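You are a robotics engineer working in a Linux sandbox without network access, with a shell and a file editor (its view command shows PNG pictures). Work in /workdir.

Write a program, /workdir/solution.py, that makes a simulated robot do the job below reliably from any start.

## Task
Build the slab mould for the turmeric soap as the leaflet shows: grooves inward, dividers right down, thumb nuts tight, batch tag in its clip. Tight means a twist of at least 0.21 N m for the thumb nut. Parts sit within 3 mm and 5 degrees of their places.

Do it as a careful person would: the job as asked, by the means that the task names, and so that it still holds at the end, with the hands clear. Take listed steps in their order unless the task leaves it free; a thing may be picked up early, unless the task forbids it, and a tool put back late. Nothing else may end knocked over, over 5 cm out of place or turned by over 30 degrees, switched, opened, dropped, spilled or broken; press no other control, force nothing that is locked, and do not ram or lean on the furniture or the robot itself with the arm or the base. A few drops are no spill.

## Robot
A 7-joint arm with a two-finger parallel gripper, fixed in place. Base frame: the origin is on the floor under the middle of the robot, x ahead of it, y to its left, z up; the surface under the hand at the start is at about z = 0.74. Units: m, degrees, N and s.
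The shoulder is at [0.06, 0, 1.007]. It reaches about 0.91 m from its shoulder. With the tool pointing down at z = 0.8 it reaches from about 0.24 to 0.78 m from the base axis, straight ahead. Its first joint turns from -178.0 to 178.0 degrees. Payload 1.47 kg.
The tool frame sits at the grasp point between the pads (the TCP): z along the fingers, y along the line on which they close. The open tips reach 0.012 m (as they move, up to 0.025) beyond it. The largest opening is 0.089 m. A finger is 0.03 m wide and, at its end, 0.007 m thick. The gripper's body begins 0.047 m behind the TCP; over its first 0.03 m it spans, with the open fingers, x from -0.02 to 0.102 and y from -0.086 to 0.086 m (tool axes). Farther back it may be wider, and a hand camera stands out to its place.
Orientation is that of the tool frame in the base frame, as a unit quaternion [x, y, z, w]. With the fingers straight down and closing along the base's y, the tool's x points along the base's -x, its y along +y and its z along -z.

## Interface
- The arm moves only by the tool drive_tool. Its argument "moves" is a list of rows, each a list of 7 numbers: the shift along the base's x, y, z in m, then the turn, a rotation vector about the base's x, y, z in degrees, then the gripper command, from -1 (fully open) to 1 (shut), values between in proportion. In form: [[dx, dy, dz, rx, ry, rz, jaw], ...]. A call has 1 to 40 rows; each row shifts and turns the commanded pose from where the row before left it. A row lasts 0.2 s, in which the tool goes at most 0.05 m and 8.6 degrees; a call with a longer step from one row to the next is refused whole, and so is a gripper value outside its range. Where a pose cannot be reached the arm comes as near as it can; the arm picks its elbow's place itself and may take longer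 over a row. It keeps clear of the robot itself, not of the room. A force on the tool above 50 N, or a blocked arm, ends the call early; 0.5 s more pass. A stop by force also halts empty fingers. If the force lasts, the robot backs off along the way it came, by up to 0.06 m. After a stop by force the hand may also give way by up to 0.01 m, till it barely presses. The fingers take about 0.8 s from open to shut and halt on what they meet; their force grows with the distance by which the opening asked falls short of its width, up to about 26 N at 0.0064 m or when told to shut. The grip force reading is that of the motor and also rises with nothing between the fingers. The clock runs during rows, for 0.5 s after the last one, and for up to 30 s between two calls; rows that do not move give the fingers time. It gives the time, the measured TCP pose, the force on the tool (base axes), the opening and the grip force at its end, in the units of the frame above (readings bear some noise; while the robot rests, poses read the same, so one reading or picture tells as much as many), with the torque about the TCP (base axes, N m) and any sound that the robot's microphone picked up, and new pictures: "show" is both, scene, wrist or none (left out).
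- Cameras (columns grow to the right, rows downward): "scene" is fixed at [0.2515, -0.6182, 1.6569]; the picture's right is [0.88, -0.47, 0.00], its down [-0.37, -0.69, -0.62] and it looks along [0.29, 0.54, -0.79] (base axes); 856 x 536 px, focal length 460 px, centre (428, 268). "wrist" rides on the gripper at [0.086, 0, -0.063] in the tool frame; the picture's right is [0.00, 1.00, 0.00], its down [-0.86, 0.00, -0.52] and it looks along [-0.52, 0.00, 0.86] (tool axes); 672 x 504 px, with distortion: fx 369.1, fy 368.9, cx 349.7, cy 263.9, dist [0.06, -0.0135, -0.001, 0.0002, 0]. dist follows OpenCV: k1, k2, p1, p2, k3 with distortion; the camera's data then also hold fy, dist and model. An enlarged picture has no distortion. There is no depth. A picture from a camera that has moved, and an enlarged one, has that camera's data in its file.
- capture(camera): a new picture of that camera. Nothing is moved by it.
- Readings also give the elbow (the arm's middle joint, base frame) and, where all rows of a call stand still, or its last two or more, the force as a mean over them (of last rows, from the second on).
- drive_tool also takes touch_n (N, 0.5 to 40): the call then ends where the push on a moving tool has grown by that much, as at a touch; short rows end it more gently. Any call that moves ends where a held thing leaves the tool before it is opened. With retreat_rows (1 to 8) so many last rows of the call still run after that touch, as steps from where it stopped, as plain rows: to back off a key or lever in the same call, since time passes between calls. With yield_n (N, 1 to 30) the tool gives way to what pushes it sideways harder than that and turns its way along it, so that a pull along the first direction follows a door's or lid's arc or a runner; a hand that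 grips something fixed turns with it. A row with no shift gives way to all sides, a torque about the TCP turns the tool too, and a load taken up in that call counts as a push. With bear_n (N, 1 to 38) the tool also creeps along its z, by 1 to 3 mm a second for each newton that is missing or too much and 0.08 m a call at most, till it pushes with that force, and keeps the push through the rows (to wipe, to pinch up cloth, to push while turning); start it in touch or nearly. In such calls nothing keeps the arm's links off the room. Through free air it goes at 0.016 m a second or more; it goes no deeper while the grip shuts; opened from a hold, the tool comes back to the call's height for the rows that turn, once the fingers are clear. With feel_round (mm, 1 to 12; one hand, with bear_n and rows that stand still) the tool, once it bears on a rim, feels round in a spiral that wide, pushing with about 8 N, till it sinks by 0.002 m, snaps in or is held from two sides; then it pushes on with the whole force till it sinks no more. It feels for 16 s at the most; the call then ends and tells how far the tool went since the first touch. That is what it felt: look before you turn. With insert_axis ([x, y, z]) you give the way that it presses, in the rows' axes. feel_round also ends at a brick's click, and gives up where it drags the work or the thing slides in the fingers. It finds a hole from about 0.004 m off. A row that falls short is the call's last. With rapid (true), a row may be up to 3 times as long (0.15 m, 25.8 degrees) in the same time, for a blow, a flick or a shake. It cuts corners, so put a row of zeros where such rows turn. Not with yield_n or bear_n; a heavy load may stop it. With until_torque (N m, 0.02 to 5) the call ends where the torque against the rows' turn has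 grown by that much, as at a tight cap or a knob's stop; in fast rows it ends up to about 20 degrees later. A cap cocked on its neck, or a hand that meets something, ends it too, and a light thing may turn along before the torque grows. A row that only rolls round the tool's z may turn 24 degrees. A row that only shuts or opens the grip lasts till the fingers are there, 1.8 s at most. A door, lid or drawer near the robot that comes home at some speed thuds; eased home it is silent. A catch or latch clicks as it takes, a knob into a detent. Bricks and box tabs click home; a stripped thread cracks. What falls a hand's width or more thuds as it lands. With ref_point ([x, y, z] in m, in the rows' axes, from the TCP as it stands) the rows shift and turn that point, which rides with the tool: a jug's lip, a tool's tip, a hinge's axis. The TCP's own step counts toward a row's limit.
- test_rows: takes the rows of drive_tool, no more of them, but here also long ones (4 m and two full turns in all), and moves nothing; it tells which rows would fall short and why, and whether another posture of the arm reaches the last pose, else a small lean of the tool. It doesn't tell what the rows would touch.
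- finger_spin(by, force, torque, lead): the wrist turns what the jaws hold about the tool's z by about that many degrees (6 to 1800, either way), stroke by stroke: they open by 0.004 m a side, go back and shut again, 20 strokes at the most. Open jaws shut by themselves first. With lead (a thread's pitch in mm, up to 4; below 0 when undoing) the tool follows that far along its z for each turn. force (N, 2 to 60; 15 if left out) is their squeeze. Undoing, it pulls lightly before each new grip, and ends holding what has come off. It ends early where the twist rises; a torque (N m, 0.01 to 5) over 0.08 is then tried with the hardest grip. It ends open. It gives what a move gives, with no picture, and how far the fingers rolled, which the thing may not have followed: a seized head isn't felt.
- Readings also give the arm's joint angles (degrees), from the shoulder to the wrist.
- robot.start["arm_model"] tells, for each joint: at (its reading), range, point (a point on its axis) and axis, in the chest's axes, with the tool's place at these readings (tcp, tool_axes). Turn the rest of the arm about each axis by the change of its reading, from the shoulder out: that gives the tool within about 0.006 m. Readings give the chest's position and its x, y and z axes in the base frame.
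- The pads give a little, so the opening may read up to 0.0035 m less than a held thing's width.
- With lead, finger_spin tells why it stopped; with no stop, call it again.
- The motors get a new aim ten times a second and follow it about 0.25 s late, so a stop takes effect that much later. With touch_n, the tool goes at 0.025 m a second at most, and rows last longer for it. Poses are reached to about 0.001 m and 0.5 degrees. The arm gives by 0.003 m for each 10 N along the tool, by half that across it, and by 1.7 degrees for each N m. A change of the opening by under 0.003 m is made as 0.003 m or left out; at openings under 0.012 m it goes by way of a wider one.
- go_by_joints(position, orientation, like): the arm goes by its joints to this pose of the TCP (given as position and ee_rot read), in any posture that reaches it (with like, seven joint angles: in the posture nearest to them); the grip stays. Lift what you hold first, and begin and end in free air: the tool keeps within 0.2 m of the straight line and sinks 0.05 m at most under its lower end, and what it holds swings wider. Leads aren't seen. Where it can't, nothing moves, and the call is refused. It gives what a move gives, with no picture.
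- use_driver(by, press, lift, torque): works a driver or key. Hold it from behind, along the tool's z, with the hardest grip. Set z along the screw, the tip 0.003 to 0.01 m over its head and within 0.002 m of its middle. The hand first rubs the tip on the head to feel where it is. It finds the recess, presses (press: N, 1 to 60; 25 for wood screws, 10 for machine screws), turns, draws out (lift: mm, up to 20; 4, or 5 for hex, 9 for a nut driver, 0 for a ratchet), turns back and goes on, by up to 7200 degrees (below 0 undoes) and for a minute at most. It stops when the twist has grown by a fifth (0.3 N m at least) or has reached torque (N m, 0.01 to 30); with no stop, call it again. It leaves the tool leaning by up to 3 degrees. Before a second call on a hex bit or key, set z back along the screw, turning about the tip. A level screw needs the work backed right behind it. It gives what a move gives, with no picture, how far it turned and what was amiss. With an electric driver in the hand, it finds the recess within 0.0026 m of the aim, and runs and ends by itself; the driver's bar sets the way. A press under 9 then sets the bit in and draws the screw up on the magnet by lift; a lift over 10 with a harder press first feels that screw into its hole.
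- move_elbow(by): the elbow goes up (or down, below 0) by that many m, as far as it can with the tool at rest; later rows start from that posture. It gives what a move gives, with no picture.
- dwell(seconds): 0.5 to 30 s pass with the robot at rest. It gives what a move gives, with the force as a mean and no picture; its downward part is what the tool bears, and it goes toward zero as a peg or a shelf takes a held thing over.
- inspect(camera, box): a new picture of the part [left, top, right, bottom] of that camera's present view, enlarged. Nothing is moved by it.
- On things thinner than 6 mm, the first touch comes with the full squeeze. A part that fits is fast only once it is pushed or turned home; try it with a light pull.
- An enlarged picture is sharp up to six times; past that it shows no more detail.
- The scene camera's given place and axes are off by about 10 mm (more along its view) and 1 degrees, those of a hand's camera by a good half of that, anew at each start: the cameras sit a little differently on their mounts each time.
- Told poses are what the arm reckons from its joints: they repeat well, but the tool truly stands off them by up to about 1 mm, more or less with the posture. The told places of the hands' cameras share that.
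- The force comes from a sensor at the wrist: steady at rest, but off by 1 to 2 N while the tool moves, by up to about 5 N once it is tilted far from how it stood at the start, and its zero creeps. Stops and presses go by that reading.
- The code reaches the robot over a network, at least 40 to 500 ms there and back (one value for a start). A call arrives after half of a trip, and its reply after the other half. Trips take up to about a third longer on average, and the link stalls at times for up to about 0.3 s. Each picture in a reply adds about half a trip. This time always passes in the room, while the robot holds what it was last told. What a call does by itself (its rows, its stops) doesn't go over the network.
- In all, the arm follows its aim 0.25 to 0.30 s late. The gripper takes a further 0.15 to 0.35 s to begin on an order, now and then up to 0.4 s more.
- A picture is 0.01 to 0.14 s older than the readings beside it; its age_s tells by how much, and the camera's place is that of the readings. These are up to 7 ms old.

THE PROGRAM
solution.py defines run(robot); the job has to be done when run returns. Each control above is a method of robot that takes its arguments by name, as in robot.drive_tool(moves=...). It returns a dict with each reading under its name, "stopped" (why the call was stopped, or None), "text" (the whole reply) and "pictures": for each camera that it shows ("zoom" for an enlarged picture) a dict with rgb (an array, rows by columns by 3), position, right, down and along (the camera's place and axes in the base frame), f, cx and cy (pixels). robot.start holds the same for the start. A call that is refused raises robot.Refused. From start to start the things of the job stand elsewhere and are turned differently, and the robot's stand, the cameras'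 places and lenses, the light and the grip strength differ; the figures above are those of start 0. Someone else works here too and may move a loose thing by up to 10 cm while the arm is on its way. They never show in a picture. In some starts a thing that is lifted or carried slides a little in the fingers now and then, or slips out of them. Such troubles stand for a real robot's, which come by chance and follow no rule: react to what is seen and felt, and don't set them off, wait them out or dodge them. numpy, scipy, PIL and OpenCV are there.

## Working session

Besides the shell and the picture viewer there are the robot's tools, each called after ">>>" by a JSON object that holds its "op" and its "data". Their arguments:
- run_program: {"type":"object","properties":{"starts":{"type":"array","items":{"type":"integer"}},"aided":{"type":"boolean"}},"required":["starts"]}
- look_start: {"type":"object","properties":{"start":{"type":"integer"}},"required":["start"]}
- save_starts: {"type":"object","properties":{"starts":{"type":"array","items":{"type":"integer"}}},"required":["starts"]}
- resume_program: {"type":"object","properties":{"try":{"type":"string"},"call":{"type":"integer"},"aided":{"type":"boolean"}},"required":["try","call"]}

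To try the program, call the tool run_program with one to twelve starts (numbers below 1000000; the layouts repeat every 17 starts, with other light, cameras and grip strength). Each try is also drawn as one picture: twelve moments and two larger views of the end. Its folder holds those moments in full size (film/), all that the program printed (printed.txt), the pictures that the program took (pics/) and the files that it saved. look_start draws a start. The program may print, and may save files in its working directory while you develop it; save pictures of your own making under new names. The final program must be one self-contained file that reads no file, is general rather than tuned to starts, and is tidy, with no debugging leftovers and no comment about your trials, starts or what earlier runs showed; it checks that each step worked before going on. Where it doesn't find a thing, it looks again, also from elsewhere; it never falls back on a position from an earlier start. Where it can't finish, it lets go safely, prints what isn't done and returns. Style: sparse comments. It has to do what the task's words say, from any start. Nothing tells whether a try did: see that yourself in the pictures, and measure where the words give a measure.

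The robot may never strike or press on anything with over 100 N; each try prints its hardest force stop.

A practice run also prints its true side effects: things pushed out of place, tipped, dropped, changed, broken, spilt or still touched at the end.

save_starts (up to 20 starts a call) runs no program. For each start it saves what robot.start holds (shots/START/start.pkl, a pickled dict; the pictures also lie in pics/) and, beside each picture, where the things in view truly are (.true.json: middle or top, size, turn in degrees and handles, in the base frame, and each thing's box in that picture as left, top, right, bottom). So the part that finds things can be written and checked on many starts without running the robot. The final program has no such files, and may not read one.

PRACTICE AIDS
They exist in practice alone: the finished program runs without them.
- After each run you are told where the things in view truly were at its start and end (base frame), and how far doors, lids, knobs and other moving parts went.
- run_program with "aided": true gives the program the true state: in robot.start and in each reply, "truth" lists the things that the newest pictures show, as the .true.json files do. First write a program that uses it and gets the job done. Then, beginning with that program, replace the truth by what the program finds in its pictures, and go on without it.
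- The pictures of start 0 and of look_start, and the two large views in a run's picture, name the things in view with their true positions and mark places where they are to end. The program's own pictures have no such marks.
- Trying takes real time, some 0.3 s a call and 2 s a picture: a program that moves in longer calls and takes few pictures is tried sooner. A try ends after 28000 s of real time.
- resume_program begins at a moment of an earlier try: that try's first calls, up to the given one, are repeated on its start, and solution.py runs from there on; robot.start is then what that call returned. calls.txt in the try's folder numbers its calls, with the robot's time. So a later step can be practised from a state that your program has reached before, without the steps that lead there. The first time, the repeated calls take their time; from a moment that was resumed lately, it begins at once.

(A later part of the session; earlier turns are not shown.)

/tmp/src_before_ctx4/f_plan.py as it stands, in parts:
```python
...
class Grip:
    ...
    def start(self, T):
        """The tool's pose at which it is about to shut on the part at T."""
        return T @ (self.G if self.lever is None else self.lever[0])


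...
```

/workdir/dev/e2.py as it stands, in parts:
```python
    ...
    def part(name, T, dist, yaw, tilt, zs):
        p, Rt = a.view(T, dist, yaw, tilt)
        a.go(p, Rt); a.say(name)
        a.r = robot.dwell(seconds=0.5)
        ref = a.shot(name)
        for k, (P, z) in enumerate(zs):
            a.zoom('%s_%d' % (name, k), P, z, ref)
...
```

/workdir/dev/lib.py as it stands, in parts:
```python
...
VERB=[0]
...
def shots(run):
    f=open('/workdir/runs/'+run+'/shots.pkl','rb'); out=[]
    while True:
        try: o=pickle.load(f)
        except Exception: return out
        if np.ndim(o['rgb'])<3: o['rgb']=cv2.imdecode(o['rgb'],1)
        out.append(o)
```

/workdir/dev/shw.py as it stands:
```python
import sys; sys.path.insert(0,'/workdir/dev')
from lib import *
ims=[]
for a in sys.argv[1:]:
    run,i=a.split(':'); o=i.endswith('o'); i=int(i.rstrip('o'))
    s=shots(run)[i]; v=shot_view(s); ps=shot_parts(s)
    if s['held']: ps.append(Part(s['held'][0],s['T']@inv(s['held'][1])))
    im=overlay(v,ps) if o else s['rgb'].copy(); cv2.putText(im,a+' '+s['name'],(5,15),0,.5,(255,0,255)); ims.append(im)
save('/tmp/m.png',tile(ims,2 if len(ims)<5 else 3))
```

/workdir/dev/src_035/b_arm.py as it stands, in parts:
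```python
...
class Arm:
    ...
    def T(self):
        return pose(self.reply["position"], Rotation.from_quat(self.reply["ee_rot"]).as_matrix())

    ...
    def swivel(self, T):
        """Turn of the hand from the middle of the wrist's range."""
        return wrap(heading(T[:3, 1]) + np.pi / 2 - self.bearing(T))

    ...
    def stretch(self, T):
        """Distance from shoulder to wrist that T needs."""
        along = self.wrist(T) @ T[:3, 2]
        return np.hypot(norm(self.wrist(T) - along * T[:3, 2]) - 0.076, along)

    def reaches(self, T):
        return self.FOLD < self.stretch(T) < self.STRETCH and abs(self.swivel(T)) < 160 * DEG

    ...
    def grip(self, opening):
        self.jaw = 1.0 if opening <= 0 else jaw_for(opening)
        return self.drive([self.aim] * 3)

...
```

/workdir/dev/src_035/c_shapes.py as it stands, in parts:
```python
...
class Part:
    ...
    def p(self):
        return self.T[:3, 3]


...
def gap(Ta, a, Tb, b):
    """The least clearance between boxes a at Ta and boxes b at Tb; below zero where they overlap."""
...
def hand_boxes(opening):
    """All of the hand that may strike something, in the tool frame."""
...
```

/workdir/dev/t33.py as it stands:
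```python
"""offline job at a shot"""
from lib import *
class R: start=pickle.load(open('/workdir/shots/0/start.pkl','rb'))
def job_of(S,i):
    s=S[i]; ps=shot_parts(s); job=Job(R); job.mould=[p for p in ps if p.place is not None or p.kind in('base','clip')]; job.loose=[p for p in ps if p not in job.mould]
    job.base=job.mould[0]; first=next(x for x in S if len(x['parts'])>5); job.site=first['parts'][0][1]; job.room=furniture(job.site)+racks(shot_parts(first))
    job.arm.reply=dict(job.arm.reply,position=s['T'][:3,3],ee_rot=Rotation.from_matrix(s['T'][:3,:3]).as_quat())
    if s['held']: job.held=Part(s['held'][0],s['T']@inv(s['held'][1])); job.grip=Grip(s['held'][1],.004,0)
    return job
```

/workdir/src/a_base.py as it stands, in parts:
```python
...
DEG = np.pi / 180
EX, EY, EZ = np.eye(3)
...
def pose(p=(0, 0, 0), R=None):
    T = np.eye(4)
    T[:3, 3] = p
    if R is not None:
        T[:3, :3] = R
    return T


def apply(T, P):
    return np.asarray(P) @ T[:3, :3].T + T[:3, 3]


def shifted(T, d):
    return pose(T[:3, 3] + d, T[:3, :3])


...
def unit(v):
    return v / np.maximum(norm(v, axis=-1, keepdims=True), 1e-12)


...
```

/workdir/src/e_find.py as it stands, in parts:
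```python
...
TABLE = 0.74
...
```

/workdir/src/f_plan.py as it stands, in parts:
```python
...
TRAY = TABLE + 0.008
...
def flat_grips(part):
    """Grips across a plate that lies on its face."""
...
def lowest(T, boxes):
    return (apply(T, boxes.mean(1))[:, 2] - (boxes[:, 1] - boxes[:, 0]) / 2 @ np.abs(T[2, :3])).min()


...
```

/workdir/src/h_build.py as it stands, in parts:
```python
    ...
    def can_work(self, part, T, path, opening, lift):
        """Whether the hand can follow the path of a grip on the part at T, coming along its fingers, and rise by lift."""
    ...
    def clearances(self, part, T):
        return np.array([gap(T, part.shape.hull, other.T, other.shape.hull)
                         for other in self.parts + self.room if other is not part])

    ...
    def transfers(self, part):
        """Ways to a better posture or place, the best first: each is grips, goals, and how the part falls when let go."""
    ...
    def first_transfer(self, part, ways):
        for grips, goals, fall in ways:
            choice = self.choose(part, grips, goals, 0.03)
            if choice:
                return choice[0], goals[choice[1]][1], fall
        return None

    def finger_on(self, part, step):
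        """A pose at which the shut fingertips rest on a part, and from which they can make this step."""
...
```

>>> {"op": "run_program", "data": {"starts": [204,205,206,207,208,210,211,212,214,220], "aided": true}}

```text
start 204: the program ran to its end; ended at 1808 s after 614 calls; force stops 0; side effects: none; picture: runs/036_start204/film.png
truly, at the start (base frame, m): mould base middle [0.553, 0.003, 0.786], turned -89.0 degrees; short mould wall middle [0.647, -0.406, 0.773], turned -6.0 degrees; long divider middle [0.585, 0.344, 0.773], turned 0.0 degrees; clamp bar middle [0.585, 0.262, 0.754], turned -90.0 degrees; long mould wall middle [0.591, 0.536, 0.765], turned -17.0 degrees; long mould wall middle [0.585, 0.388, 0.773], turned 180.0 degrees; long divider middle [0.585, 0.306, 0.773], turned 0.0 degrees; clamp bar middle [0.585, 0.214, 0.754], turned -90.0 degrees; short mould wall middle [0.642, -0.452, 0.773], turned -6.0 degrees; cross divider middle [0.663, -0.24, 0.773], turned -6.0 degrees; cross divider middle [0.659, -0.281, 0.773], turned -6.0 degrees; cross divider middle [0.655, -0.322, 0.773], turned -6.0 degrees; batch tag middle [0.478, -0.436, 0.789], turned -6.0 degrees; cross divider middle [0.651, -0.362, 0.773], turned -6.0 degrees; thumb nut middle [0.528, -0.214, 0.756], turned -118.0 degrees; thumb nut middle [0.444, -0.253, 0.756], turned -143.0 degrees
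truly, at the end (base frame, m): mould base middle [0.553, 0.003, 0.786], turned -89.0 degrees; short mould wall middle [0.55, 0.118, 0.785], turned -179.0 degrees; long divider middle [0.58, 0.004, 0.785], turned -89.0 degrees; clamp bar middle [0.555, -0.13, 0.816], turned -88.0 degrees; long mould wall middle [0.641, 0.006, 0.785], turned 91.0 degrees; long mould wall middle [0.464, 0.001, 0.785], turned -89.0 degrees; long divider middle [0.526, 0.003, 0.785], turned -89.0 degrees; clamp bar middle [0.55, 0.137, 0.816], turned -89.0 degrees; short mould wall middle [0.555, -0.11, 0.785], turned 1.0 degrees; cross divider middle [0.551, 0.07, 0.785], turned 2.0 degrees; cross divider middle [0.553, 0.026, 0.785], turned 1.0 degrees; cross divider middle [0.553, -0.018, 0.785], turned 1.0 degrees; batch tag middle [0.443, 0.0, 0.801], turned -88.0 degrees; cross divider middle [0.555, -0.062, 0.785], turned 1.0 degrees; thumb nut middle [0.461, 0.135, 0.83], turned -73.0 degrees; thumb nut middle [0.637, 0.139, 0.83], turned -121.0 degrees

start 205: the program ran to its end; ended at 1847 s after 683 calls; force stops 0; side effects: none; picture: runs/036_start205/film.png
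truly, at the start (base frame, m): mould base middle [0.511, 0.102, 0.786], turned -90.0 degrees; short mould wall middle [0.544, -0.294, 0.773], turned -7.0 degrees; long divider middle [0.489, 0.463, 0.773], turned 6.0 degrees; clamp bar middle [0.497, 0.381, 0.754], turned -84.0 degrees; long mould wall middle [0.479, 0.557, 0.773], turned -174.0 degrees; long mould wall middle [0.484, 0.507, 0.773], turned -174.0 degrees; long divider middle [0.492, 0.425, 0.773], turned 6.0 degrees; clamp bar middle [0.502, 0.334, 0.754], turned -84.0 degrees; short mould wall middle [0.538, -0.34, 0.773], turned -7.0 degrees; cross divider middle [0.565, -0.128, 0.773], turned -7.0 degrees; cross divider middle [0.56, -0.169, 0.773], turned -7.0 degrees; cross divider middle [0.554, -0.21, 0.773], turned -7.0 degrees; batch tag middle [0.374, -0.319, 0.789], turned -7.0 degrees; cross divider middle [0.549, -0.251, 0.773], turned -7.0 degrees; thumb nut middle [0.431, -0.112, 0.756], turned -97.0 degrees; thumb nut middle [0.363, -0.118, 0.756], turned -59.0 degrees
truly, at the end (base frame, m): mould base middle [0.507, 0.102, 0.786], turned -90.0 degrees; short mould wall middle [0.508, -0.012, 0.785], turned 0.0 degrees; long divider middle [0.535, 0.102, 0.785], turned 90.0 degrees; clamp bar middle [0.507, -0.032, 0.816], turned -90.0 degrees; long mould wall middle [0.419, 0.102, 0.785], turned -90.0 degrees; long mould wall middle [0.596, 0.102, 0.785], turned 90.0 degrees; long divider middle [0.481, 0.102, 0.785], turned 90.0 degrees; clamp bar middle [0.509, 0.236, 0.816], turned -90.0 degrees; short mould wall middle [0.508, 0.217, 0.785], turned -180.0 degrees; cross divider middle [0.508, 0.036, 0.785], turned 0.0 degrees; cross divider middle [0.508, 0.08, 0.785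], turned 0.0 degrees; cross divider middle [0.508, 0.124, 0.785], turned 0.0 degrees; batch tag middle [0.397, 0.102, 0.801], turned 90.0 degrees; cross divider middle [0.509, 0.168, 0.785], turned 0.0 degrees; thumb nut middle [0.42, 0.237, 0.83], turned -62.0 degrees; thumb nut middle [0.594, -0.032, 0.83], turned -68.0 degrees

start 206: the program ran to its end; ended at 1996 s after 732 calls; force stops 0; side effects: none; picture: runs/036_start206/film.png
truly, at the start (base frame, m): mould base middle [0.554, -0.002, 0.786], turned -87.0 degrees; short mould wall middle [0.606, -0.394, 0.773], turned 2.0 degrees; long divider middle [0.527, 0.357, 0.773], turned 1.0 degrees; clamp bar middle [0.529, 0.275, 0.754], turned -89.0 degrees; long mould wall middle [0.546, 0.522, 0.77], turned -21.0 degrees; long mould wall middle [0.39, 0.22, 0.773], turned -90.0 degrees; long divider middle [0.528, 0.319, 0.773], turned 1.0 degrees; clamp bar middle [0.53, 0.227, 0.754], turned -89.0 degrees; short mould wall middle [0.608, -0.44, 0.773], turned 2.0 degrees; cross divider middle [0.601, -0.227, 0.773], turned 2.0 degrees; cross divider middle [0.602, -0.268, 0.773], turned 2.0 degrees; cross divider middle [0.604, -0.309, 0.773], turned 2.0 degrees; batch tag middle [0.443, -0.446, 0.789], turned 2.0 degrees; cross divider middle [0.605, -0.35, 0.773], turned 2.0 degrees; thumb nut middle [0.466, -0.232, 0.756], turned -88.0 degrees; thumb nut middle [0.371, -0.262, 0.751], turned 113.0 degrees
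truly, at the end (base frame, m): mould base middle [0.552, -0.002, 0.786], turned -87.0 degrees; short mould wall middle [0.558, -0.117, 0.785], turned 3.0 degrees; long divider middle [0.58, -0.002, 0.785], turned -87.0 degrees; clamp bar middle [0.559, -0.136, 0.816], turned -87.0 degrees; long mould wall middle [0.464, -0.007, 0.785], turned -87.0 degrees; long mould wall middle [0.64, 0.002, 0.785], turned 93.0 degrees; long divider middle [0.526, -0.005, 0.785], turned -87.0 degrees; clamp bar middle [0.545, 0.131, 0.816], turned -87.0 degrees; short mould wall middle [0.547, 0.111, 0.785], turned -177.0 degrees; cross divider middle [0.55, 0.063, 0.785], turned 3.0 degrees; cross divider middle [0.552, 0.019, 0.785], turned 3.0 degrees; cross divider middle [0.554, -0.025, 0.785], turned 3.0 degrees; batch tag middle [0.442, -0.008, 0.801], turned -87.0 degrees; cross divider middle [0.556, -0.069, 0.785], turned 3.0 degrees; thumb nut middle [0.633, 0.136, 0.83], turned -58.0 degrees; thumb nut middle [0.646, -0.131, 0.83], turned 74.0 degrees

start 207: the program ran to its end; ended at 1862 s after 615 calls; force stops 0; side effects: none; picture: runs/036_start207/film.png
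truly, at the start (base frame, m): mould base middle [0.609, 0.105, 0.786], turned -89.0 degrees; short mould wall middle [0.658, -0.265, 0.773], turned 0.0 degrees; long divider middle [0.586, 0.454, 0.773], turned -7.0 degrees; clamp bar middle [0.576, 0.373, 0.754], turned -97.0 degrees; long mould wall middle [0.542, 0.574, 0.773], turned 160.0 degrees; long mould wall middle [0.592, 0.498, 0.773], turned 173.0 degrees; long divider middle [0.581, 0.416, 0.773], turned -7.0 degrees; clamp bar middle [0.57, 0.325, 0.754], turned -97.0 degrees; short mould wall middle [0.658, -0.311, 0.773], turned 0.0 degrees; cross divider middle [0.658, -0.098, 0.773], turned 0.0 degrees; cross divider middle [0.658, -0.139, 0.773], turned 0.0 degrees; cross divider middle [0.658, -0.18, 0.773], turned 0.0 degrees; batch tag middle [0.493, -0.31, 0.789], turned 0.0 degrees; cross divider middle [0.658, -0.221, 0.773], turned 0.0 degrees; thumb nut middle [0.523, -0.098, 0.756], turned -90.0 degrees; thumb nut middle [0.452, -0.123, 0.756], turned 150.0 degrees
truly, at the end (base frame, m): mould base middle [0.608, 0.105, 0.786], turned -89.0 degrees; short mould wall middle [0.611, -0.009, 0.785], turned 1.0 degrees; long divider middle [0.636, 0.106, 0.785], turned 91.0 degrees; clamp bar middle [0.61, -0.029, 0.816], turned -89.0 degrees; long mould wall middle [0.697, 0.107, 0.785], turned 91.0 degrees; long mould wall middle [0.52, 0.103, 0.785], turned -89.0 degrees; long divider middle [0.582, 0.104, 0.785], turned 91.0 degrees; clamp bar middle [0.606, 0.239, 0.816], turned -89.0 degrees; short mould wall middle [0.607, 0.219, 0.785], turned -178.0 degrees; cross divider middle [0.61, 0.083, 0.785], turned 1.0 degrees; cross divider middle [0.608, 0.127, 0.785], turned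 1.0 degrees; cross divider middle [0.608, 0.171, 0.785], turned 1.0 degrees; batch tag middle [0.498, 0.103, 0.801], turned 91.0 degrees; cross divider middle [0.61, 0.038, 0.785], turned 1.0 degrees; thumb nut middle [0.518, 0.237, 0.83], turned -109.0 degrees; thumb nut middle [0.698, -0.028, 0.83], turned 158.0 degrees

start 208: the program ran to its end; ended at 1909 s after 658 calls; force stops 0; side effects: none; picture: runs/036_start208/film.png
truly, at the start (base frame, m): mould base middle [0.578, -0.003, 0.786], turned -93.0 degrees; short mould wall middle [0.648, -0.394, 0.773], turned -2.0 degrees; long divider middle [0.564, 0.369, 0.773], turned 0.0 degrees; clamp bar middle [0.564, 0.287, 0.754], turned -90.0 degrees; long mould wall middle [0.564, 0.463, 0.773], turned -180.0 degrees; long mould wall middle [0.606, 0.525, 0.749], turned 178.0 degrees; long divider middle [0.564, 0.331, 0.773], turned 0.0 degrees; clamp bar middle [0.564, 0.239, 0.754], turned -90.0 degrees; short mould wall middle [0.646, -0.44, 0.773], turned -2.0 degrees; cross divider middle [0.655, -0.228, 0.773], turned -2.0 degrees; cross divider middle [0.653, -0.269, 0.773], turned -2.0 degrees; cross divider middle [0.651, -0.31, 0.773], turned -2.0 degrees; batch tag middle [0.481, -0.433, 0.789], turned -2.0 degrees; cross divider middle [0.65, -0.351, 0.773], turned -2.0 degrees; thumb nut middle [0.539, -0.231, 0.756], turned -27.0 degrees; thumb nut middle [0.473, -0.272, 0.756], turned -92.0 degrees
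truly, at the end (base frame, m): mould base middle [0.578, -0.003, 0.786], turned -93.0 degrees; short mould wall middle [0.585, 0.111, 0.785], turned 177.0 degrees; long divider middle [0.606, -0.004, 0.785], turned 87.0 degrees; clamp bar middle [0.571, -0.137, 0.816], turned -93.0 degrees; long mould wall middle [0.666, -0.007, 0.785], turned 87.0 degrees; long mould wall middle [0.49, 0.001, 0.785], turned -93.0 degrees; long divider middle [0.552, -0.002, 0.785], turned 87.0 degrees; clamp bar middle [0.584, 0.131, 0.816], turned -93.0 degrees; short mould wall middle [0.572, -0.117, 0.785], turned -3.0 degrees; cross divider middle [0.582, 0.063, 0.785], turned -3.0 degrees; cross divider middle [0.579, 0.019, 0.785], turned -3.0 degrees; cross divider middle [0.578, -0.025, 0.785], turned -3.0 degrees; batch tag middle [0.467, 0.002, 0.801], turned 87.0 degrees; cross divider middle [0.576, -0.069, 0.785], turned -3.0 degrees; thumb nut middle [0.659, -0.141, 0.83], turned -24.0 degrees; thumb nut middle [0.673, 0.126, 0.83], turned -69.0 degrees

start 210: the program ran to its end; ended at 1807 s after 594 calls; force stops 0; side effects: none; picture: runs/036_start210/film.png
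truly, at the start (base frame, m): mould base middle [0.512, 0.164, 0.786], turned -88.0 degrees; short mould wall middle [0.585, -0.221, 0.773], turned 0.0 degrees; long divider middle [0.535, 0.494, 0.773], turned 0.0 degrees; clamp bar middle [0.535, 0.412, 0.754], turned -90.0 degrees; long mould wall middle [0.535, 0.588, 0.773], turned 180.0 degrees; long mould wall middle [0.535, 0.538, 0.773], turned 180.0 degrees; long divider middle [0.535, 0.456, 0.773], turned 0.0 degrees; clamp bar middle [0.535, 0.364, 0.754], turned -90.0 degrees; short mould wall middle [0.585, -0.267, 0.773], turned 0.0 degrees; cross divider middle [0.585, -0.054, 0.773], turned 0.0 degrees; cross divider middle [0.585, -0.095, 0.773], turned 0.0 degrees; cross divider middle [0.585, -0.136, 0.773], turned 0.0 degrees; batch tag middle [0.42, -0.267, 0.789], turned 0.0 degrees; cross divider middle [0.585, -0.177, 0.773], turned 0.0 degrees; thumb nut middle [0.468, -0.042, 0.756], turned 34.0 degrees; thumb nut middle [0.376, -0.094, 0.756], turned -156.0 degrees
truly, at the end (base frame, m): mould base middle [0.511, 0.164, 0.786], turned -88.0 degrees; short mould wall middle [0.516, 0.05, 0.785], turned 1.0 degrees; long divider middle [0.539, 0.165, 0.785], turned 92.0 degrees; clamp bar middle [0.515, 0.031, 0.816], turned -88.0 degrees; long mould wall middle [0.6, 0.167, 0.785], turned 92.0 degrees; long mould wall middle [0.423, 0.162, 0.785], turned -88.0 degrees; long divider middle [0.485, 0.163, 0.785], turned 92.0 degrees; clamp bar middle [0.507, 0.299, 0.816], turned -88.0 degrees; short mould wall middle [0.509, 0.278, 0.785], turned -178.0 degrees; cross divider middle [0.514, 0.099, 0.785], turned 2.0 degrees; cross divider middle [0.512, 0.142, 0.785], turned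 1.0 degrees; cross divider middle [0.511, 0.186, 0.785], turned 2.0 degrees; batch tag middle [0.402, 0.161, 0.801], turned 92.0 degrees; cross divider middle [0.51, 0.23, 0.785], turned 2.0 degrees; thumb nut middle [0.419, 0.295, 0.83], turned 67.0 degrees; thumb nut middle [0.603, 0.033, 0.83], turned -161.0 degrees

start 211: the program ran to its end; ended at 1579 s after 953 calls; force stops 0; side effects: none; picture: runs/036_start211/film.png
truly, at the start (base frame, m): mould base middle [0.403, 0.351, 0.786], turned -47.0 degrees; short mould wall middle [0.724, 0.103, 0.773], turned 42.0 degrees; long divider middle [0.17, 0.586, 0.773], turned 45.0 degrees; clamp bar middle [0.228, 0.528, 0.754], turned -45.0 degrees; long mould wall middle [0.077, 0.763, 0.765], turned -123.0 degrees; long mould wall middle [0.139, 0.617, 0.773], turned -135.0 degrees; long divider middle [0.197, 0.559, 0.773], turned 45.0 degrees; clamp bar middle [0.262, 0.494, 0.754], turned -45.0 degrees; short mould wall middle [0.755, 0.068, 0.773], turned 42.0 degrees; cross divider middle [0.613, 0.227, 0.773], turned 42.0 degrees; cross divider middle [0.64, 0.197, 0.773], turned 42.0 degrees; cross divider middle [0.668, 0.166, 0.773], turned 42.0 degrees; batch tag middle [0.631, -0.041, 0.789], turned 42.0 degrees; cross divider middle [0.695, 0.135, 0.773], turned 42.0 degrees; thumb nut middle [0.512, 0.138, 0.756], turned -48.0 degrees; thumb nut middle [0.534, 0.089, 0.756], turned 115.0 degrees
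truly, at the end (base frame, m): mould base middle [0.404, 0.354, 0.786], turned -46.0 degrees; short mould wall middle [0.484, 0.272, 0.785], turned 44.0 degrees; long divider middle [0.424, 0.372, 0.785], turned 134.0 degrees; clamp bar middle [0.228, 0.528, 0.754], turned -45.0 degrees; long mould wall middle [0.469, 0.415, 0.785], turned 134.0 degrees; long mould wall middle [0.341, 0.292, 0.785], turned -46.0 degrees; long divider middle [0.385, 0.335, 0.785], turned 134.0 degrees; clamp bar middle [0.262, 0.494, 0.754], turned -45.0 degrees; short mould wall middle [0.326, 0.436, 0.785], turned -136.0 degrees; cross divider middle [0.36, 0.401, 0.785], turned 44.0 degrees; cross divider middle [0.39, 0.369, 0.785], turned 44.0 degrees; cross divider middle [0.576, 0.249, 0.747], turned 42.0 degrees; batch tag middle [0.632, -0.042, 0.789], turned 42.0 degrees; cross divider middle [0.42, 0.337, 0.785], turned 44.0 degrees; thumb nut middle [0.513, 0.138, 0.756], turned -48.0 degrees; thumb nut middle [0.535, 0.089, 0.756], turned 115.0 degrees

start 212: the program ran to its end; ended at 2010 s after 663 calls; force stops 0; side effects: none; picture: runs/036_start212/film.png
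truly, at the start (base frame, m): mould base middle [0.616, 0.006, 0.786], turned -92.0 degrees; short mould wall middle [0.645, -0.395, 0.773], turned -3.0 degrees; long divider middle [0.585, 0.344, 0.773], turned 0.0 degrees; clamp bar middle [0.585, 0.262, 0.754], turned -90.0 degrees; long mould wall middle [0.585, 0.438, 0.773], turned 180.0 degrees; long mould wall middle [0.62, 0.53, 0.765], turned -19.0 degrees; long divider middle [0.585, 0.306, 0.773], turned 0.0 degrees; clamp bar middle [0.585, 0.214, 0.754], turned -90.0 degrees; short mould wall middle [0.643, -0.441, 0.773], turned -3.0 degrees; cross divider middle [0.653, -0.229, 0.773], turned -3.0 degrees; cross divider middle [0.651, -0.27, 0.773], turned -3.0 degrees; cross divider middle [0.649, -0.311, 0.773], turned -3.0 degrees; batch tag middle [0.478, -0.433, 0.789], turned -3.0 degrees; cross divider middle [0.647, -0.351, 0.773], turned -3.0 degrees; thumb nut middle [0.518, -0.222, 0.756], turned -93.0 degrees; thumb nut middle [0.47, -0.272, 0.756], turned -93.0 degrees
truly, at the end (base frame, m): mould base middle [0.615, 0.006, 0.786], turned -93.0 degrees; short mould wall middle [0.62, 0.119, 0.785], turned 177.0 degrees; long divider middle [0.643, 0.004, 0.785], turned 87.0 degrees; clamp bar middle [0.609, -0.128, 0.816], turned -92.0 degrees; long mould wall middle [0.704, 0.001, 0.785], turned 87.0 degrees; long mould wall middle [0.526, 0.009, 0.785], turned -93.0 degrees; long divider middle [0.589, 0.006, 0.785], turned 87.0 degrees; clamp bar middle [0.621, 0.14, 0.816], turned -93.0 degrees; short mould wall middle [0.61, -0.109, 0.785], turned -3.0 degrees; cross divider middle [0.618, 0.071, 0.785], turned -3.0 degrees; cross divider middle [0.616, 0.027, 0.785],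 turned -3.0 degrees; cross divider middle [0.615, -0.017, 0.785], turned -3.0 degrees; batch tag middle [0.506, 0.01, 0.801], turned 87.0 degrees; cross divider middle [0.613, -0.06, 0.785], turned -3.0 degrees; thumb nut middle [0.533, 0.143, 0.83], turned -67.0 degrees; thumb nut middle [0.709, 0.136, 0.83], turned -73.0 degrees

start 214: the program ran to its end; ended at 1765 s after 614 calls; force stops 0; side effects: none; picture: runs/036_start214/film.png
truly, at the start (base frame, m): mould base middle [0.46, 0.109, 0.786], turned -93.0 degrees; short mould wall middle [0.558, -0.289, 0.773], turned 9.0 degrees; long divider middle [0.485, 0.444, 0.773], turned 0.0 degrees; clamp bar middle [0.485, 0.362, 0.754], turned -90.0 degrees; long mould wall middle [0.507, 0.631, 0.769], turned 155.0 degrees; long mould wall middle [0.485, 0.488, 0.773], turned 180.0 degrees; long divider middle [0.485, 0.406, 0.773], turned 0.0 degrees; clamp bar middle [0.485, 0.314, 0.754], turned -90.0 degrees; short mould wall middle [0.565, -0.334, 0.773], turned 9.0 degrees; cross divider middle [0.533, -0.124, 0.773], turned 9.0 degrees; cross divider middle [0.539, -0.164, 0.773], turned 9.0 degrees; cross divider middle [0.545, -0.205, 0.773], turned 9.0 degrees; batch tag middle [0.402, -0.359, 0.789], turned 9.0 degrees; cross divider middle [0.551, -0.245, 0.773], turned 9.0 degrees; thumb nut middle [0.399, -0.144, 0.756], turned -81.0 degrees; thumb nut middle [0.352, -0.172, 0.756], turned -88.0 degrees
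truly, at the end (base frame, m): mould base middle [0.46, 0.11, 0.786], turned -93.0 degrees; short mould wall middle [0.455, -0.005, 0.785], turned -3.0 degrees; long divider middle [0.487, 0.108, 0.785], turned 87.0 degrees; clamp bar middle [0.452, -0.024, 0.816], turned -93.0 degrees; long mould wall middle [0.548, 0.105, 0.785], turned 87.0 degrees; long mould wall middle [0.372, 0.114, 0.785], turned -93.0 degrees; long divider middle [0.433, 0.111, 0.785], turned 87.0 degrees; clamp bar middle [0.466, 0.243, 0.816], turned -93.0 degrees; short mould wall middle [0.466, 0.223, 0.785], turned 177.0 degrees; cross divider middle [0.46, 0.132, 0.785], turned -3.0 degrees; cross divider middle [0.463, 0.175, 0.785], turned -3.0 degrees; cross divider middle [0.459, 0.087, 0.785], turned -3.0 degrees; batch tag middle [0.349, 0.115, 0.801], turned 87.0 degrees; cross divider middle [0.457, 0.043, 0.785], turned -3.0 degrees; thumb nut middle [0.379, 0.248, 0.83], turned -68.0 degrees; thumb nut middle [0.541, -0.029, 0.83], turned -75.0 degrees

start 220: the program ran to its end; ended at 2009 s after 677 calls; force stops 0; side effects: none; picture: runs/036_start220/film.png
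truly, at the start (base frame, m): mould base middle [0.541, 0.048, 0.786], turned -88.0 degrees; short mould wall middle [0.606, -0.33, 0.773], turned 1.0 degrees; long divider middle [0.536, 0.403, 0.773], turned -5.0 degrees; clamp bar middle [0.528, 0.322, 0.754], turned -95.0 degrees; long mould wall middle [0.559, 0.558, 0.749], turned 175.0 degrees; long mould wall middle [0.54, 0.447, 0.773], turned 175.0 degrees; long divider middle [0.532, 0.366, 0.773], turned -5.0 degrees; clamp bar middle [0.524, 0.274, 0.754], turned -95.0 degrees; short mould wall middle [0.607, -0.376, 0.773], turned 1.0 degrees; cross divider middle [0.604, -0.163, 0.773], turned 1.0 degrees; cross divider middle [0.604, -0.204, 0.773], turned 1.0 degrees; cross divider middle [0.605, -0.245, 0.773], turned 1.0 degrees; batch tag middle [0.442, -0.378, 0.789], turned 1.0 degrees; cross divider middle [0.605, -0.286, 0.773], turned 1.0 degrees; thumb nut middle [0.469, -0.165, 0.756], turned -89.0 degrees; thumb nut middle [0.369, -0.189, 0.748], turned -54.0 degrees
truly, at the end (base frame, m): mould base middle [0.54, 0.047, 0.786], turned -88.0 degrees; short mould wall middle [0.543, -0.067, 0.785], turned 2.0 degrees; long divider middle [0.566, 0.047, 0.785], turned 92.0 degrees; clamp bar middle [0.543, -0.086, 0.816], turned -88.0 degrees; long mould wall middle [0.451, 0.044, 0.785], turned -88.0 degrees; long mould wall middle [0.628, 0.049, 0.785], turned 92.0 degrees; long divider middle [0.512, 0.046, 0.785], turned 92.0 degrees; clamp bar middle [0.536, 0.181, 0.816], turned -89.0 degrees; short mould wall middle [0.536, 0.161, 0.785], turned -178.0 degrees; cross divider middle [0.538, 0.112, 0.785], turned 2.0 degrees; cross divider middle [0.539, 0.069, 0.785], turned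 2.0 degrees; cross divider middle [0.54, 0.025, 0.785], turned 2.0 degrees; batch tag middle [0.43, 0.044, 0.801], turned 92.0 degrees; cross divider middle [0.541, -0.019, 0.785], turned 1.0 degrees; thumb nut middle [0.448, 0.178, 0.83], turned -29.0 degrees; thumb nut middle [0.624, 0.184, 0.83], turned -25.0 degrees
```

```bash
cd /workdir && python dev/sum.py 036
```

```text
036_start204 L0 DONE 1808s cpu 184s mem 216MB | worst 1.5 | minchk 0.29 | tn:feltx3 bt:recheck bt:notin
036_start205 L1 DONE 1846s cpu 87s mem 216MB | worst 2.0 | minchk 0.48 | :refused tn:feltx2 [the fingers missed the thumb nut] tn:refused tn:feltx2 bt:recheck bt:notin
036_start206 L2 DONE 1996s cpu 186s mem 222MB | worst 1.9 | minchk 0.92 | [the fingers missed the thumb nut] tn:felt rearr:tn tn:felt rearr:tn tn:felt
036_start207 L3 DONE 1862s cpu 78s mem 216MB | worst 1.6 | minchk 0.48 | tn:felt bt:recheck bt:notin
036_start208 L4 DONE 1908s cpu 85s mem 218MB | worst 1.5 | minchk 0.60 | rearr:lw tn:feltx3 bt:recheck bt:notin
036_start210 L6 DONE 1806s cpu 74s mem 211MB | worst 2.0 | minchk 0.89 | lw:refused tn:felt
036_start211 L7 <run_path>.Trouble: a cross divider does not stay in its place | worst 1.9 BAD 4 ['cross divider [-0. 43.  0.]', 'clamp bar [ -5.  65. -62.]'] | minchk 0.90 | cd:DROP rearr:cdx10 [the cross divider is not where it was thought to be] rearr:cdx4 [there is no way to take the cross divider] rearr:cd [there is no way to take the cross divider] rearr:cdx3 [there is no way to take the cross divider] rearr:cd [there is no way to take the cross divider] rearr:cd [there is no way to take the cross divider]
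036_start212 L8 DONE 2010s cpu 190s mem 215MB | worst 2.0 | minchk 0.90 | [the fingers met something] tn:feltx4
036_start214 L10 DONE 1765s cpu 77s mem 218MB | worst 1.5 | minchk 0.67 | tn:feltx2 bt:recheck
036_start220 L16 DONE 2008s cpu 95s mem 219MB | worst 1.9 | minchk 0.91 | rearr:lw [the fingers met something] tn:felt
```

```bash
cd /workdir && awk '/DROPPED/{p=1} p' runs/036_start211/log.txt | grep -v "register\| survey [0-9]*s\| study " | cut -c1-170 | head -90
```

```text
   DROPPED [541.8 248.9 904.6]
SURPRISE the part slipped out
   [74 overview 565s]
   mould 0.94 1760 [0.4 0.1 0.1 0.  0.  0. ]
    fallen? cross divider [568.8 245.2 746.6] [ 0.  -1.  -0.2] 0.91
survey tn94 tn94 cb93 tn93 tn93 cd93 bt91 cb90 cd91 12 seat [  4.6   2.4 -10.8   0.3  -0.3  -0.4] cpu 68s mem 222MB
   examined 0.91 [-0.2 -0.4 -0.1 -0.5  0.1  0.2] [  0.5 -98.4 -18. ]
# cross divider [356.9  66.7  12. ] [  0.3  -0.2 100. ] cost 0.00 G [ 0.   0.  13.8] z [   0.   -0. -100.] 641s
   [89 locate 644s]
   locate 0.94 [ 0.4  0.2  0.7 -0.  -0.   0. ]
   gripped 4.0 short 0.0
   [90 pick 652s]
   in hand [86.5 84. ] 0.87 [ 0.1  0.  -0.   0.  -0.  -0.1]
   [91 hover 663s]
   in hand [89.3 86.8 82.  84.6 26.8 42.2] 0.89 [-0.2 -0.1  0.  -0.  -0.   0.1]
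   mould 0.90 1307 [-0.3 -0.  -0.2 -0.  -0.  -0. ]
   lower [-0.1  0.1  0.3  0.1  0.2  0.2]
   lower [ 0.1 -0.2 -0.6 -0.2 -0.2  0.2]
   lower [ 0.7  0.1 -0.2 -0.2 -0.3  0.2]
   load -0.1 0.02
   left 46.8
   load 0.0 -0.01
   left 44.1
   [92 height_left 671s]
   in hand [86.9 84.5 82.8 79.7 48.1 44.7] 0.87 [ 0.2 -0.   0.  -0.   0.   0. ]
   left 44.5
   peck 0.4 -0.02 [-0.4  0.1 18.7]
      stop: stopped in row 7: the force on the tool changed by as much as was asked; the commanded pos
   left 0.4
   [93 overview 686s]
   mould 0.92 1792 [ 0.4 -0.2 -0.   0.   0.   0. ]
   [94 confirm 690s]
   check 0.96 [ 0.1 -0.6  0.3 -0.1  0.2 -0.4]
# rearrange cross divider [(array([189.7,  48.9, -13.5]), array([  0.5, -98.4, -18. ]))]
   shelves 1
   drag [23.  19.3  0. ] [  -0.   -0. -100.]
   [95 locate 697s]
   locate 0.90 [ 0.5  0.2 -0.   0.   0.1  0. ]
      stop: stopped in row 8: the force on the tool changed by as much as was asked; the commanded pos
   examined 0.91 [ 0.7  0.2 -0.5  0.3 -0.   0. ] [  0.4 -98.4 -17.5]
# rearrange cross divider [(array([191.7,  79.5, -13.5]), array([  0.4, -98.4, -17.5]))]
   shelves 1
   drag [-22.9 -19.3   0. ] [  -0.   -0. -100.]
   [99 locate 729s]
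   locate 0.90 [ 0.4  0.2  0.  -0.   0.  -0. ]
      stop: stopped in row 8: the force on the tool changed by as much as was asked; the commanded pos
   examined 0.91 [ 0.5 -0.2 -0.4 -0.3 -0.3 -0. ] [  0.4 -98.3 -18.1]
# rearrange cross divider [(array([190.7,  50. , -13.3]), array([  0.4, -98.3, -18.1]))]
   shelves 1
   drag [22.9 19.4  0. ] [  -0.   -0. -100.]
   [103 locate 760s]
   locate 0.90 [ 0.4  0.3 -0.1  0.  -0.  -0. ]
      stop: stopped in row 8: the force on the tool changed by as much as was asked; the commanded pos
   examined 0.92 [-0.6  0.6 -2.4 -0.5 -0.1 -0. ] [  0.4 -98.2 -19. ]
# rearrange cross divider [(array([194.4,  79.3, -13.4]), array([  0.4, -98.2, -19. ]))]
   shelves 1
   drag [-22.8 -19.5   0. ] [  -0.   -0. -100.]
   [107 locate 790s]
   locate 0.90 [ 0.3 -0.   0.2 -0.   0.   0. ]
      stop: stopped in row 8: the force on the tool changed by as much as was asked; the commanded pos
   examined 0.92 [-0.9  0.1  0.2  0.2 -0.  -0. ] [  0.4 -98.2 -18.7]
# rearrange cross divider [(array([192.8,  48.4, -13.5]), array([  0.4, -98.2, -18.7]))]
   shelves 1
   drag [22.8 19.5  0. ] [  -0.   -0. -100.]
   [111 locate 822s]
   locate 0.90 [ 0.5 -0.1  0.1  0.   0.   0. ]
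      stop: stopped in row 8: the force on the tool changed by as much as was asked; the commanded pos
   examined 0.89 [ 0.6 -0.4  1.7  0.1 -0.5  0. ] [  0.1 -98.3 -18.5]
# rearrange cross divider [(array([192.5,  79.1, -13.4]), array([  0.1, -98.3, -18.5]))]
   shelves 1
   drag [-22.6 -19.7   0. ] [  -0.   -0. -100.]
   [115 locate 853s]
   locate 0.91 [ 0.5  0.   0.2 -0.   0.   0. ]
      stop: stopped in row 8: the force on the tool changed by as much as was asked; the commanded pos
   examined 0.91 [ 0.4  0.1  0.9  0.1 -0.4 -0.1] [  0.2 -98.3 -18.4]
# rearrange cross divider [(array([190.6,  49.5, -13.8]), array([  0.2, -98.3, -18.4]))]
   shelves 1
   drag [22.5 19.8  0. ] [  -0.   -0. -100.]
   [119 locate 884s]
   locate 0.88 [0.4 0.  0.3 0.  0.1 0. ]
      stop: stopped in row 8: the force on the tool changed by as much as was asked; the commanded pos
   examined 0.91 [-0.1  0.3  0.1  0.1 -0.   0. ] [  0.2 -98.3 -18.2]
# rearrange cross divider [(array([191.4,  79.4, -14.1]), array([  0.2, -98.3, -18.2]))]
   shelves 1
   drag [-45.  -39.7   0. ] [  -0.   -0. -100.]
   [123 locate 916s]
   locate 0.88 [ 0.3 -0.7 -0.3 -0.   0.   0. ]
      stop: stopped in row 8: the force on the tool changed by as much as was asked; the commanded pos
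   examined 0.89 [ 2.4 -0.7  0.3 -0.1 -0.1  0.2] [ -0.2 -98.3 -18.4]
# rearrange cross divider [(array([189.4,  21.9, -13.5]), array([ -0.2, -98.3, -18.4]))]
```

```bash
cd /workdir/dev && python shw.py 036_start211:86 036_start211:87 036_start211:88 036_start211:93o
```

```text
(no output)
```

View /tmp/m.png

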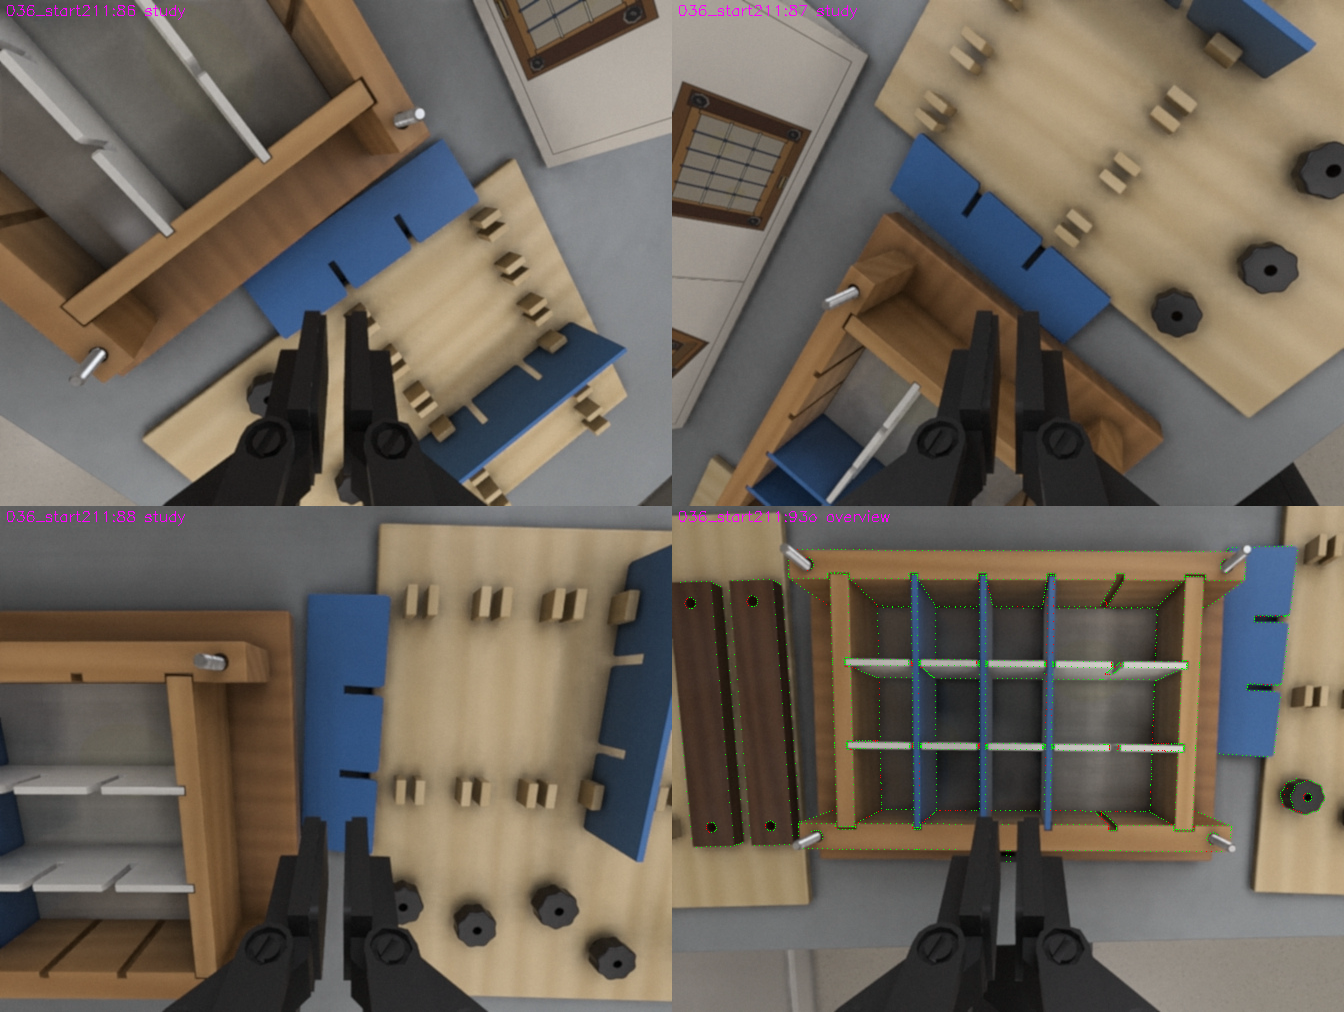

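```bash
cd /workdir/dev && grep "^# rearr\|drag\|SURPR\|^survey\|shelves" ../runs/036_start211/log.txt | tail -52 | cut -c1-130; cat > t42.py <<'E'
from t33 import *
VERB[0]=1
S=shots('036_start211'); job=job_of(S,95); part=[p for p in job.loose if p.kind=='cross divider'][0]
print([(p.kind,np.round(apply(inv(job.site),p.p)*1e3)) for p in job.loose])
others=[o for o in job.parts+job.room if o is not part]
least = np.minimum(job.clearances(part, part.T) - 0.002, 0.003)
ways=job.transfers(part); start=part.T
for L in (.1,.14,.17,.2):
    step=-part.T[:3,0]*L; step[2]=0
    for sh in (.25,.5,.75,1):
        c=job.clearances(part,shifted(start,sh*step)); print(L,sh,[(others[k].kind,round(c[k]*1e3,1),round(least[k]*1e3,1)) for k in np.nonzero(c<=least)[0]])
    print('finger',job.finger_on(part,step) is not None, apply(inv(job.site),part.p+step)*1e3)
    part.T=shifted(start,step-0.01*unit(step)); print('helps',bool(job.first_transfer(part,ways)),sum(job.can_work(part,part.T,g.path,g.opening,.03) for g in ways[0][0]),sum(job.can_work(part,ways[0][1][0][1],[g.G],g.width+.008,.03) for g in ways[0][0])); part.T=start
E
python t42.py
```

```text
# rearrange cross divider [(array([192.5,  79.1, -13.4]), array([  0.1, -98.3, -18.5]))]
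   shelves 1
   drag [-22.6 -19.7   0. ] [  -0.   -0. -100.]
# rearrange cross divider [(array([190.6,  49.5, -13.8]), array([  0.2, -98.3, -18.4]))]
   shelves 1
   drag [22.5 19.8  0. ] [  -0.   -0. -100.]
# rearrange cross divider [(array([191.4,  79.4, -14.1]), array([  0.2, -98.3, -18.2]))]
   shelves 1
   drag [-45.  -39.7   0. ] [  -0.   -0. -100.]
# rearrange cross divider [(array([189.4,  21.9, -13.5]), array([ -0.2, -98.3, -18.4]))]
   shelves 1
   drag [-104.8  -92.8    0. ] [  -0.   -0. -100.]
# rearrange cross divider [(array([ 187.4, -115.2,  -13.8]), array([ -0.1, -98.2, -18.8]))]
   shelves 1
   drag [127.2 112.7   0. ] [   0.   -0. -100.]
SURPRISE the cross divider is not where it was thought to be
survey tn95 tn94 cb94 tn94 tn93 cb92 bt92 cd93 12 seat [  4.6   2.4 -10.8   0.3  -0.3  -0.4] cpu 100s mem 223MB
# rearrange cross divider [(array([188.3, -84.2, -13.7]), array([ -0.2, -98.2, -18.9]))]
   shelves 1
   drag [104.2  93.5   0. ] [  -0.   -0. -100.]
# rearrange cross divider [(array([190.9,  54.5, -13.8]), array([  0.1, -98.3, -18.2]))]
   shelves 1
   drag [-22.4 -20.    0. ] [   0.   -0. -100.]
# rearrange cross divider [(array([190.5,  25.2, -13.6]), array([ -0.3, -98.2, -18.7]))]
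   shelves 1
   drag [22.5 19.9  0. ] [   0.   -0. -100.]
# rearrange cross divider [(array([192. ,  55. , -13.3]), array([ -0.1, -98.2, -18.7]))]
   shelves 1
SURPRISE there is no way to take the cross divider
survey tn94 tn94 tn93 tn93 cb93 bt92 cd91 cb90 12 seat [  4.6   2.4 -10.8   0.3  -0.3  -0.4] cpu 114s mem 223MB
# rearrange cross divider [(array([192.1,  55. , -13.3]), array([ -0.1, -98.2, -19. ]))]
   shelves 1
SURPRISE there is no way to take the cross divider
survey tn94 cb94 tn94 tn94 tn93 cd92 bt91 cb91 12 seat [  4.6   2.4 -10.8   0.3  -0.3  -0.4] cpu 124s mem 223MB
# rearrange cross divider [(array([192. ,  55. , -13.2]), array([ -0.2, -98.2, -19. ]))]
   shelves 1
   drag [-22.5 -19.9   0. ] [   0.   -0. -100.]
# rearrange cross divider [(array([191.3,  26.1, -13.4]), array([ -0. , -98.1, -19.3]))]
   shelves 1
   drag [22.5 19.9  0. ] [   0.   -0. -100.]
# rearrange cross divider [(array([192.4,  56.6, -13.6]), array([ -0. , -98.2, -18.7]))]
   shelves 1
SURPRISE there is no way to take the cross divider
survey tn94 cb94 tn94 tn93 tn93 bt92 cd92 cb91 12 seat [  4.6   2.4 -10.8   0.3  -0.3  -0.4] cpu 136s mem 223MB
# rearrange cross divider [(array([192.3,  56.5, -13.3]), array([ -0. , -98.2, -19.1]))]
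   shelves 1
SURPRISE there is no way to take the cross divider
survey tn94 tn94 cb94 tn94 tn94 bt91 cb91 cd91 12 seat [  4.6   2.4 -10.8   0.3  -0.3  -0.4] cpu 145s mem 223MB
# rearrange cross divider [(array([192.3,  56.6, -13.3]), array([ -0.1, -98.2, -19. ]))]
   shelves 1
SURPRISE there is no way to take the cross divider
survey tn95 cb94 tn94 tn93 tn93 cd91 cb91 bt91 12 seat [  4.6   2.4 -10.8   0.3  -0.3  -0.4] cpu 154s mem 223MB
[('thumb nut', array([ 379., -109.,   -5.])), ('thumb nut', array([281., -84.,  -5.])), ('clamp bar', array([-201.,   -5.,   -6.])), ('thumb nut', array([230., -66.,  -5.])), ('thumb nut', array([334., -69.,  -5.])), ('batch tag', array([ 443., -102.,   27.])), ('clamp bar', array([-249.,   -6.,   -6.])), ('cross divider', array([190.,  48., -14.]))]
   shelves 1
0.1 0.25 []
0.1 0.5 [('base', np.float64(-2.6), np.float64(-1.9))]
0.1 0.75 [('base', np.float64(-4.0), np.float64(-1.9))]
0.1 1 [('base', np.float64(-4.6), np.float64(-1.9))]
finger True [184.58 -51.47 -14.11]
helps False 0 20
0.14 0.25 []
0.14 0.5 [('base', np.float64(-3.7), np.float64(-1.9))]
0.14 0.75 [('base', np.float64(-4.6), np.float64(-1.9))]
0.14 1 [('base', np.float64(-4.6), np.float64(-1.9))]
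finger True [182.41 -91.41 -14.07]
helps False 0 20
0.17 0.25 [('base', np.float64(-2.2), np.float64(-1.9))]
0.17 0.5 [('base', np.float64(-4.5), np.float64(-1.9))]
0.17 0.75 [('base', np.float64(-4.6), np.float64(-1.9))]
0.17 1 [('base', np.float64(-4.6), np.float64(-1.9))]
finger True [ 180.79 -121.37  -14.04]
helps False 0 20
0.2 0.25 [('base', np.float64(-2.6), np.float64(-1.9))]
0.2 0.5 [('base', np.float64(-4.6), np.float64(-1.9))]
0.2 0.75 [('base', np.float64(-4.6), np.float64(-1.9))]
0.2 1 [('base', np.float64(-4.6), np.float64(-1.9))]
finger True [ 179.16 -151.32  -14.01]
helps False 0 20
```

```bash
cd /workdir/dev && cat > t43.py <<'E'
from t33 import *
def why(job,part,T,grip,lift=.03):
    arm=job.arm; start=T@grip.path[0]; boxes=hand_boxes(grip.opening); out=[]
    if not arm.reaches(start): out.append('reach %.2f %.0f'%(arm.stretch(start),arm.swivel(start)/DEG))
    for P in (start,start@pose(-.035*EZ)):
        if lowest(P,boxes)<=np.clip(lowest(part.T, part.shape.boxes), TABLE, TRAY)-.003: out.append('floor %.1f'%(lowest(P,boxes)*1e3))
        for o in job.parts+job.room:
            if o is not part:
                g=[gap(P,boxes[k:k+1],o.T,o.shape.hull) for k in range(12)]
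                if min(g)<=.0015: out.append('%s/%d %.0f'%(o.kind,np.argmin(g)%6,min(g)*1e3))
    return out
if __name__=='__main__':
    S=shots('036_start211')
    i=next(i for i,s in enumerate(S) if s['name']=='locate' and any(k=='cross divider' and pl is None and apply(inv(s['parts'][0][1]),T[:3,3])[1]<-.1 for k,T,pl in s['parts']))
    job=job_of(S,i); part=[p for p in job.loose if p.kind=='cross divider'][0]; print(i)
    for g in flat_grips(part):
        T=inv(job.site)@part.T@g.G
        if T[1,3]<-.135: print(T[:3,3]*1e3,T[:3,0],why(job,part,part.T,g))
E
python t43.py
```

```text
131
[ 182.45 -160.5     4.01] [ 0.03  1.   -0.  ] ['long wall/4 -2']
[ 182.17 -160.49    5.48] [ 0.03  1.   -0.  ] ['long wall/4 -2']
[ 182.87 -145.51    3.98] [ 0.03  1.   -0.  ] ['long wall/4 -2']
[ 182.59 -145.5     5.45] [ 0.03  1.   -0.  ] ['long wall/4 -2']
[ 181.92 -164.08    6.24] [-0.    0.99  0.17] []
[ 181.64 -164.2     7.71] [-0.    0.99  0.17] []
[ 182.35 -149.08    6.21] [-0.    0.99  0.17] []
[ 182.07 -149.2     7.68] [-0.    0.99  0.17] []
[ 182.13 -156.89    6.23] [ 0.06  0.98 -0.17] ['long wall/4 -2']
[ 181.85 -156.75    7.7 ] [ 0.06  0.98 -0.17] ['long wall/4 -2']
[ 182.55 -141.9     6.19] [ 0.06  0.98 -0.17] ['base/5 -3', 'long wall/4 -2']
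[ 182.28 -141.76    7.67] [ 0.06  0.98 -0.17] ['base/5 -2', 'long wall/4 -2']
[ 182.45 -160.5     4.01] [-0.03 -1.    0.  ] []
[ 182.17 -160.49    5.48] [-0.03 -1.    0.  ] []
[ 182.87 -145.51    3.98] [-0.03 -1.    0.  ] []
[ 182.59 -145.5     5.45] [-0.03 -1.    0.  ] []
[ 182.13 -156.89    6.23] [-0.06 -0.98  0.17] []
[ 181.85 -156.75    7.7 ] [-0.06 -0.98  0.17] []
[ 182.55 -141.9     6.19] [-0.06 -0.98  0.17] ['base/5 -3']
[ 182.28 -141.76    7.67] [-0.06 -0.98  0.17] ['base/5 -2']
[ 181.92 -164.08    6.24] [ 0.   -0.99 -0.17] []
[ 181.64 -164.2     7.71] [ 0.   -0.99 -0.17] []
[ 182.35 -149.08    6.21] [ 0.   -0.99 -0.17] []
[ 182.07 -149.2     7.68] [ 0.   -0.99 -0.17] []
```

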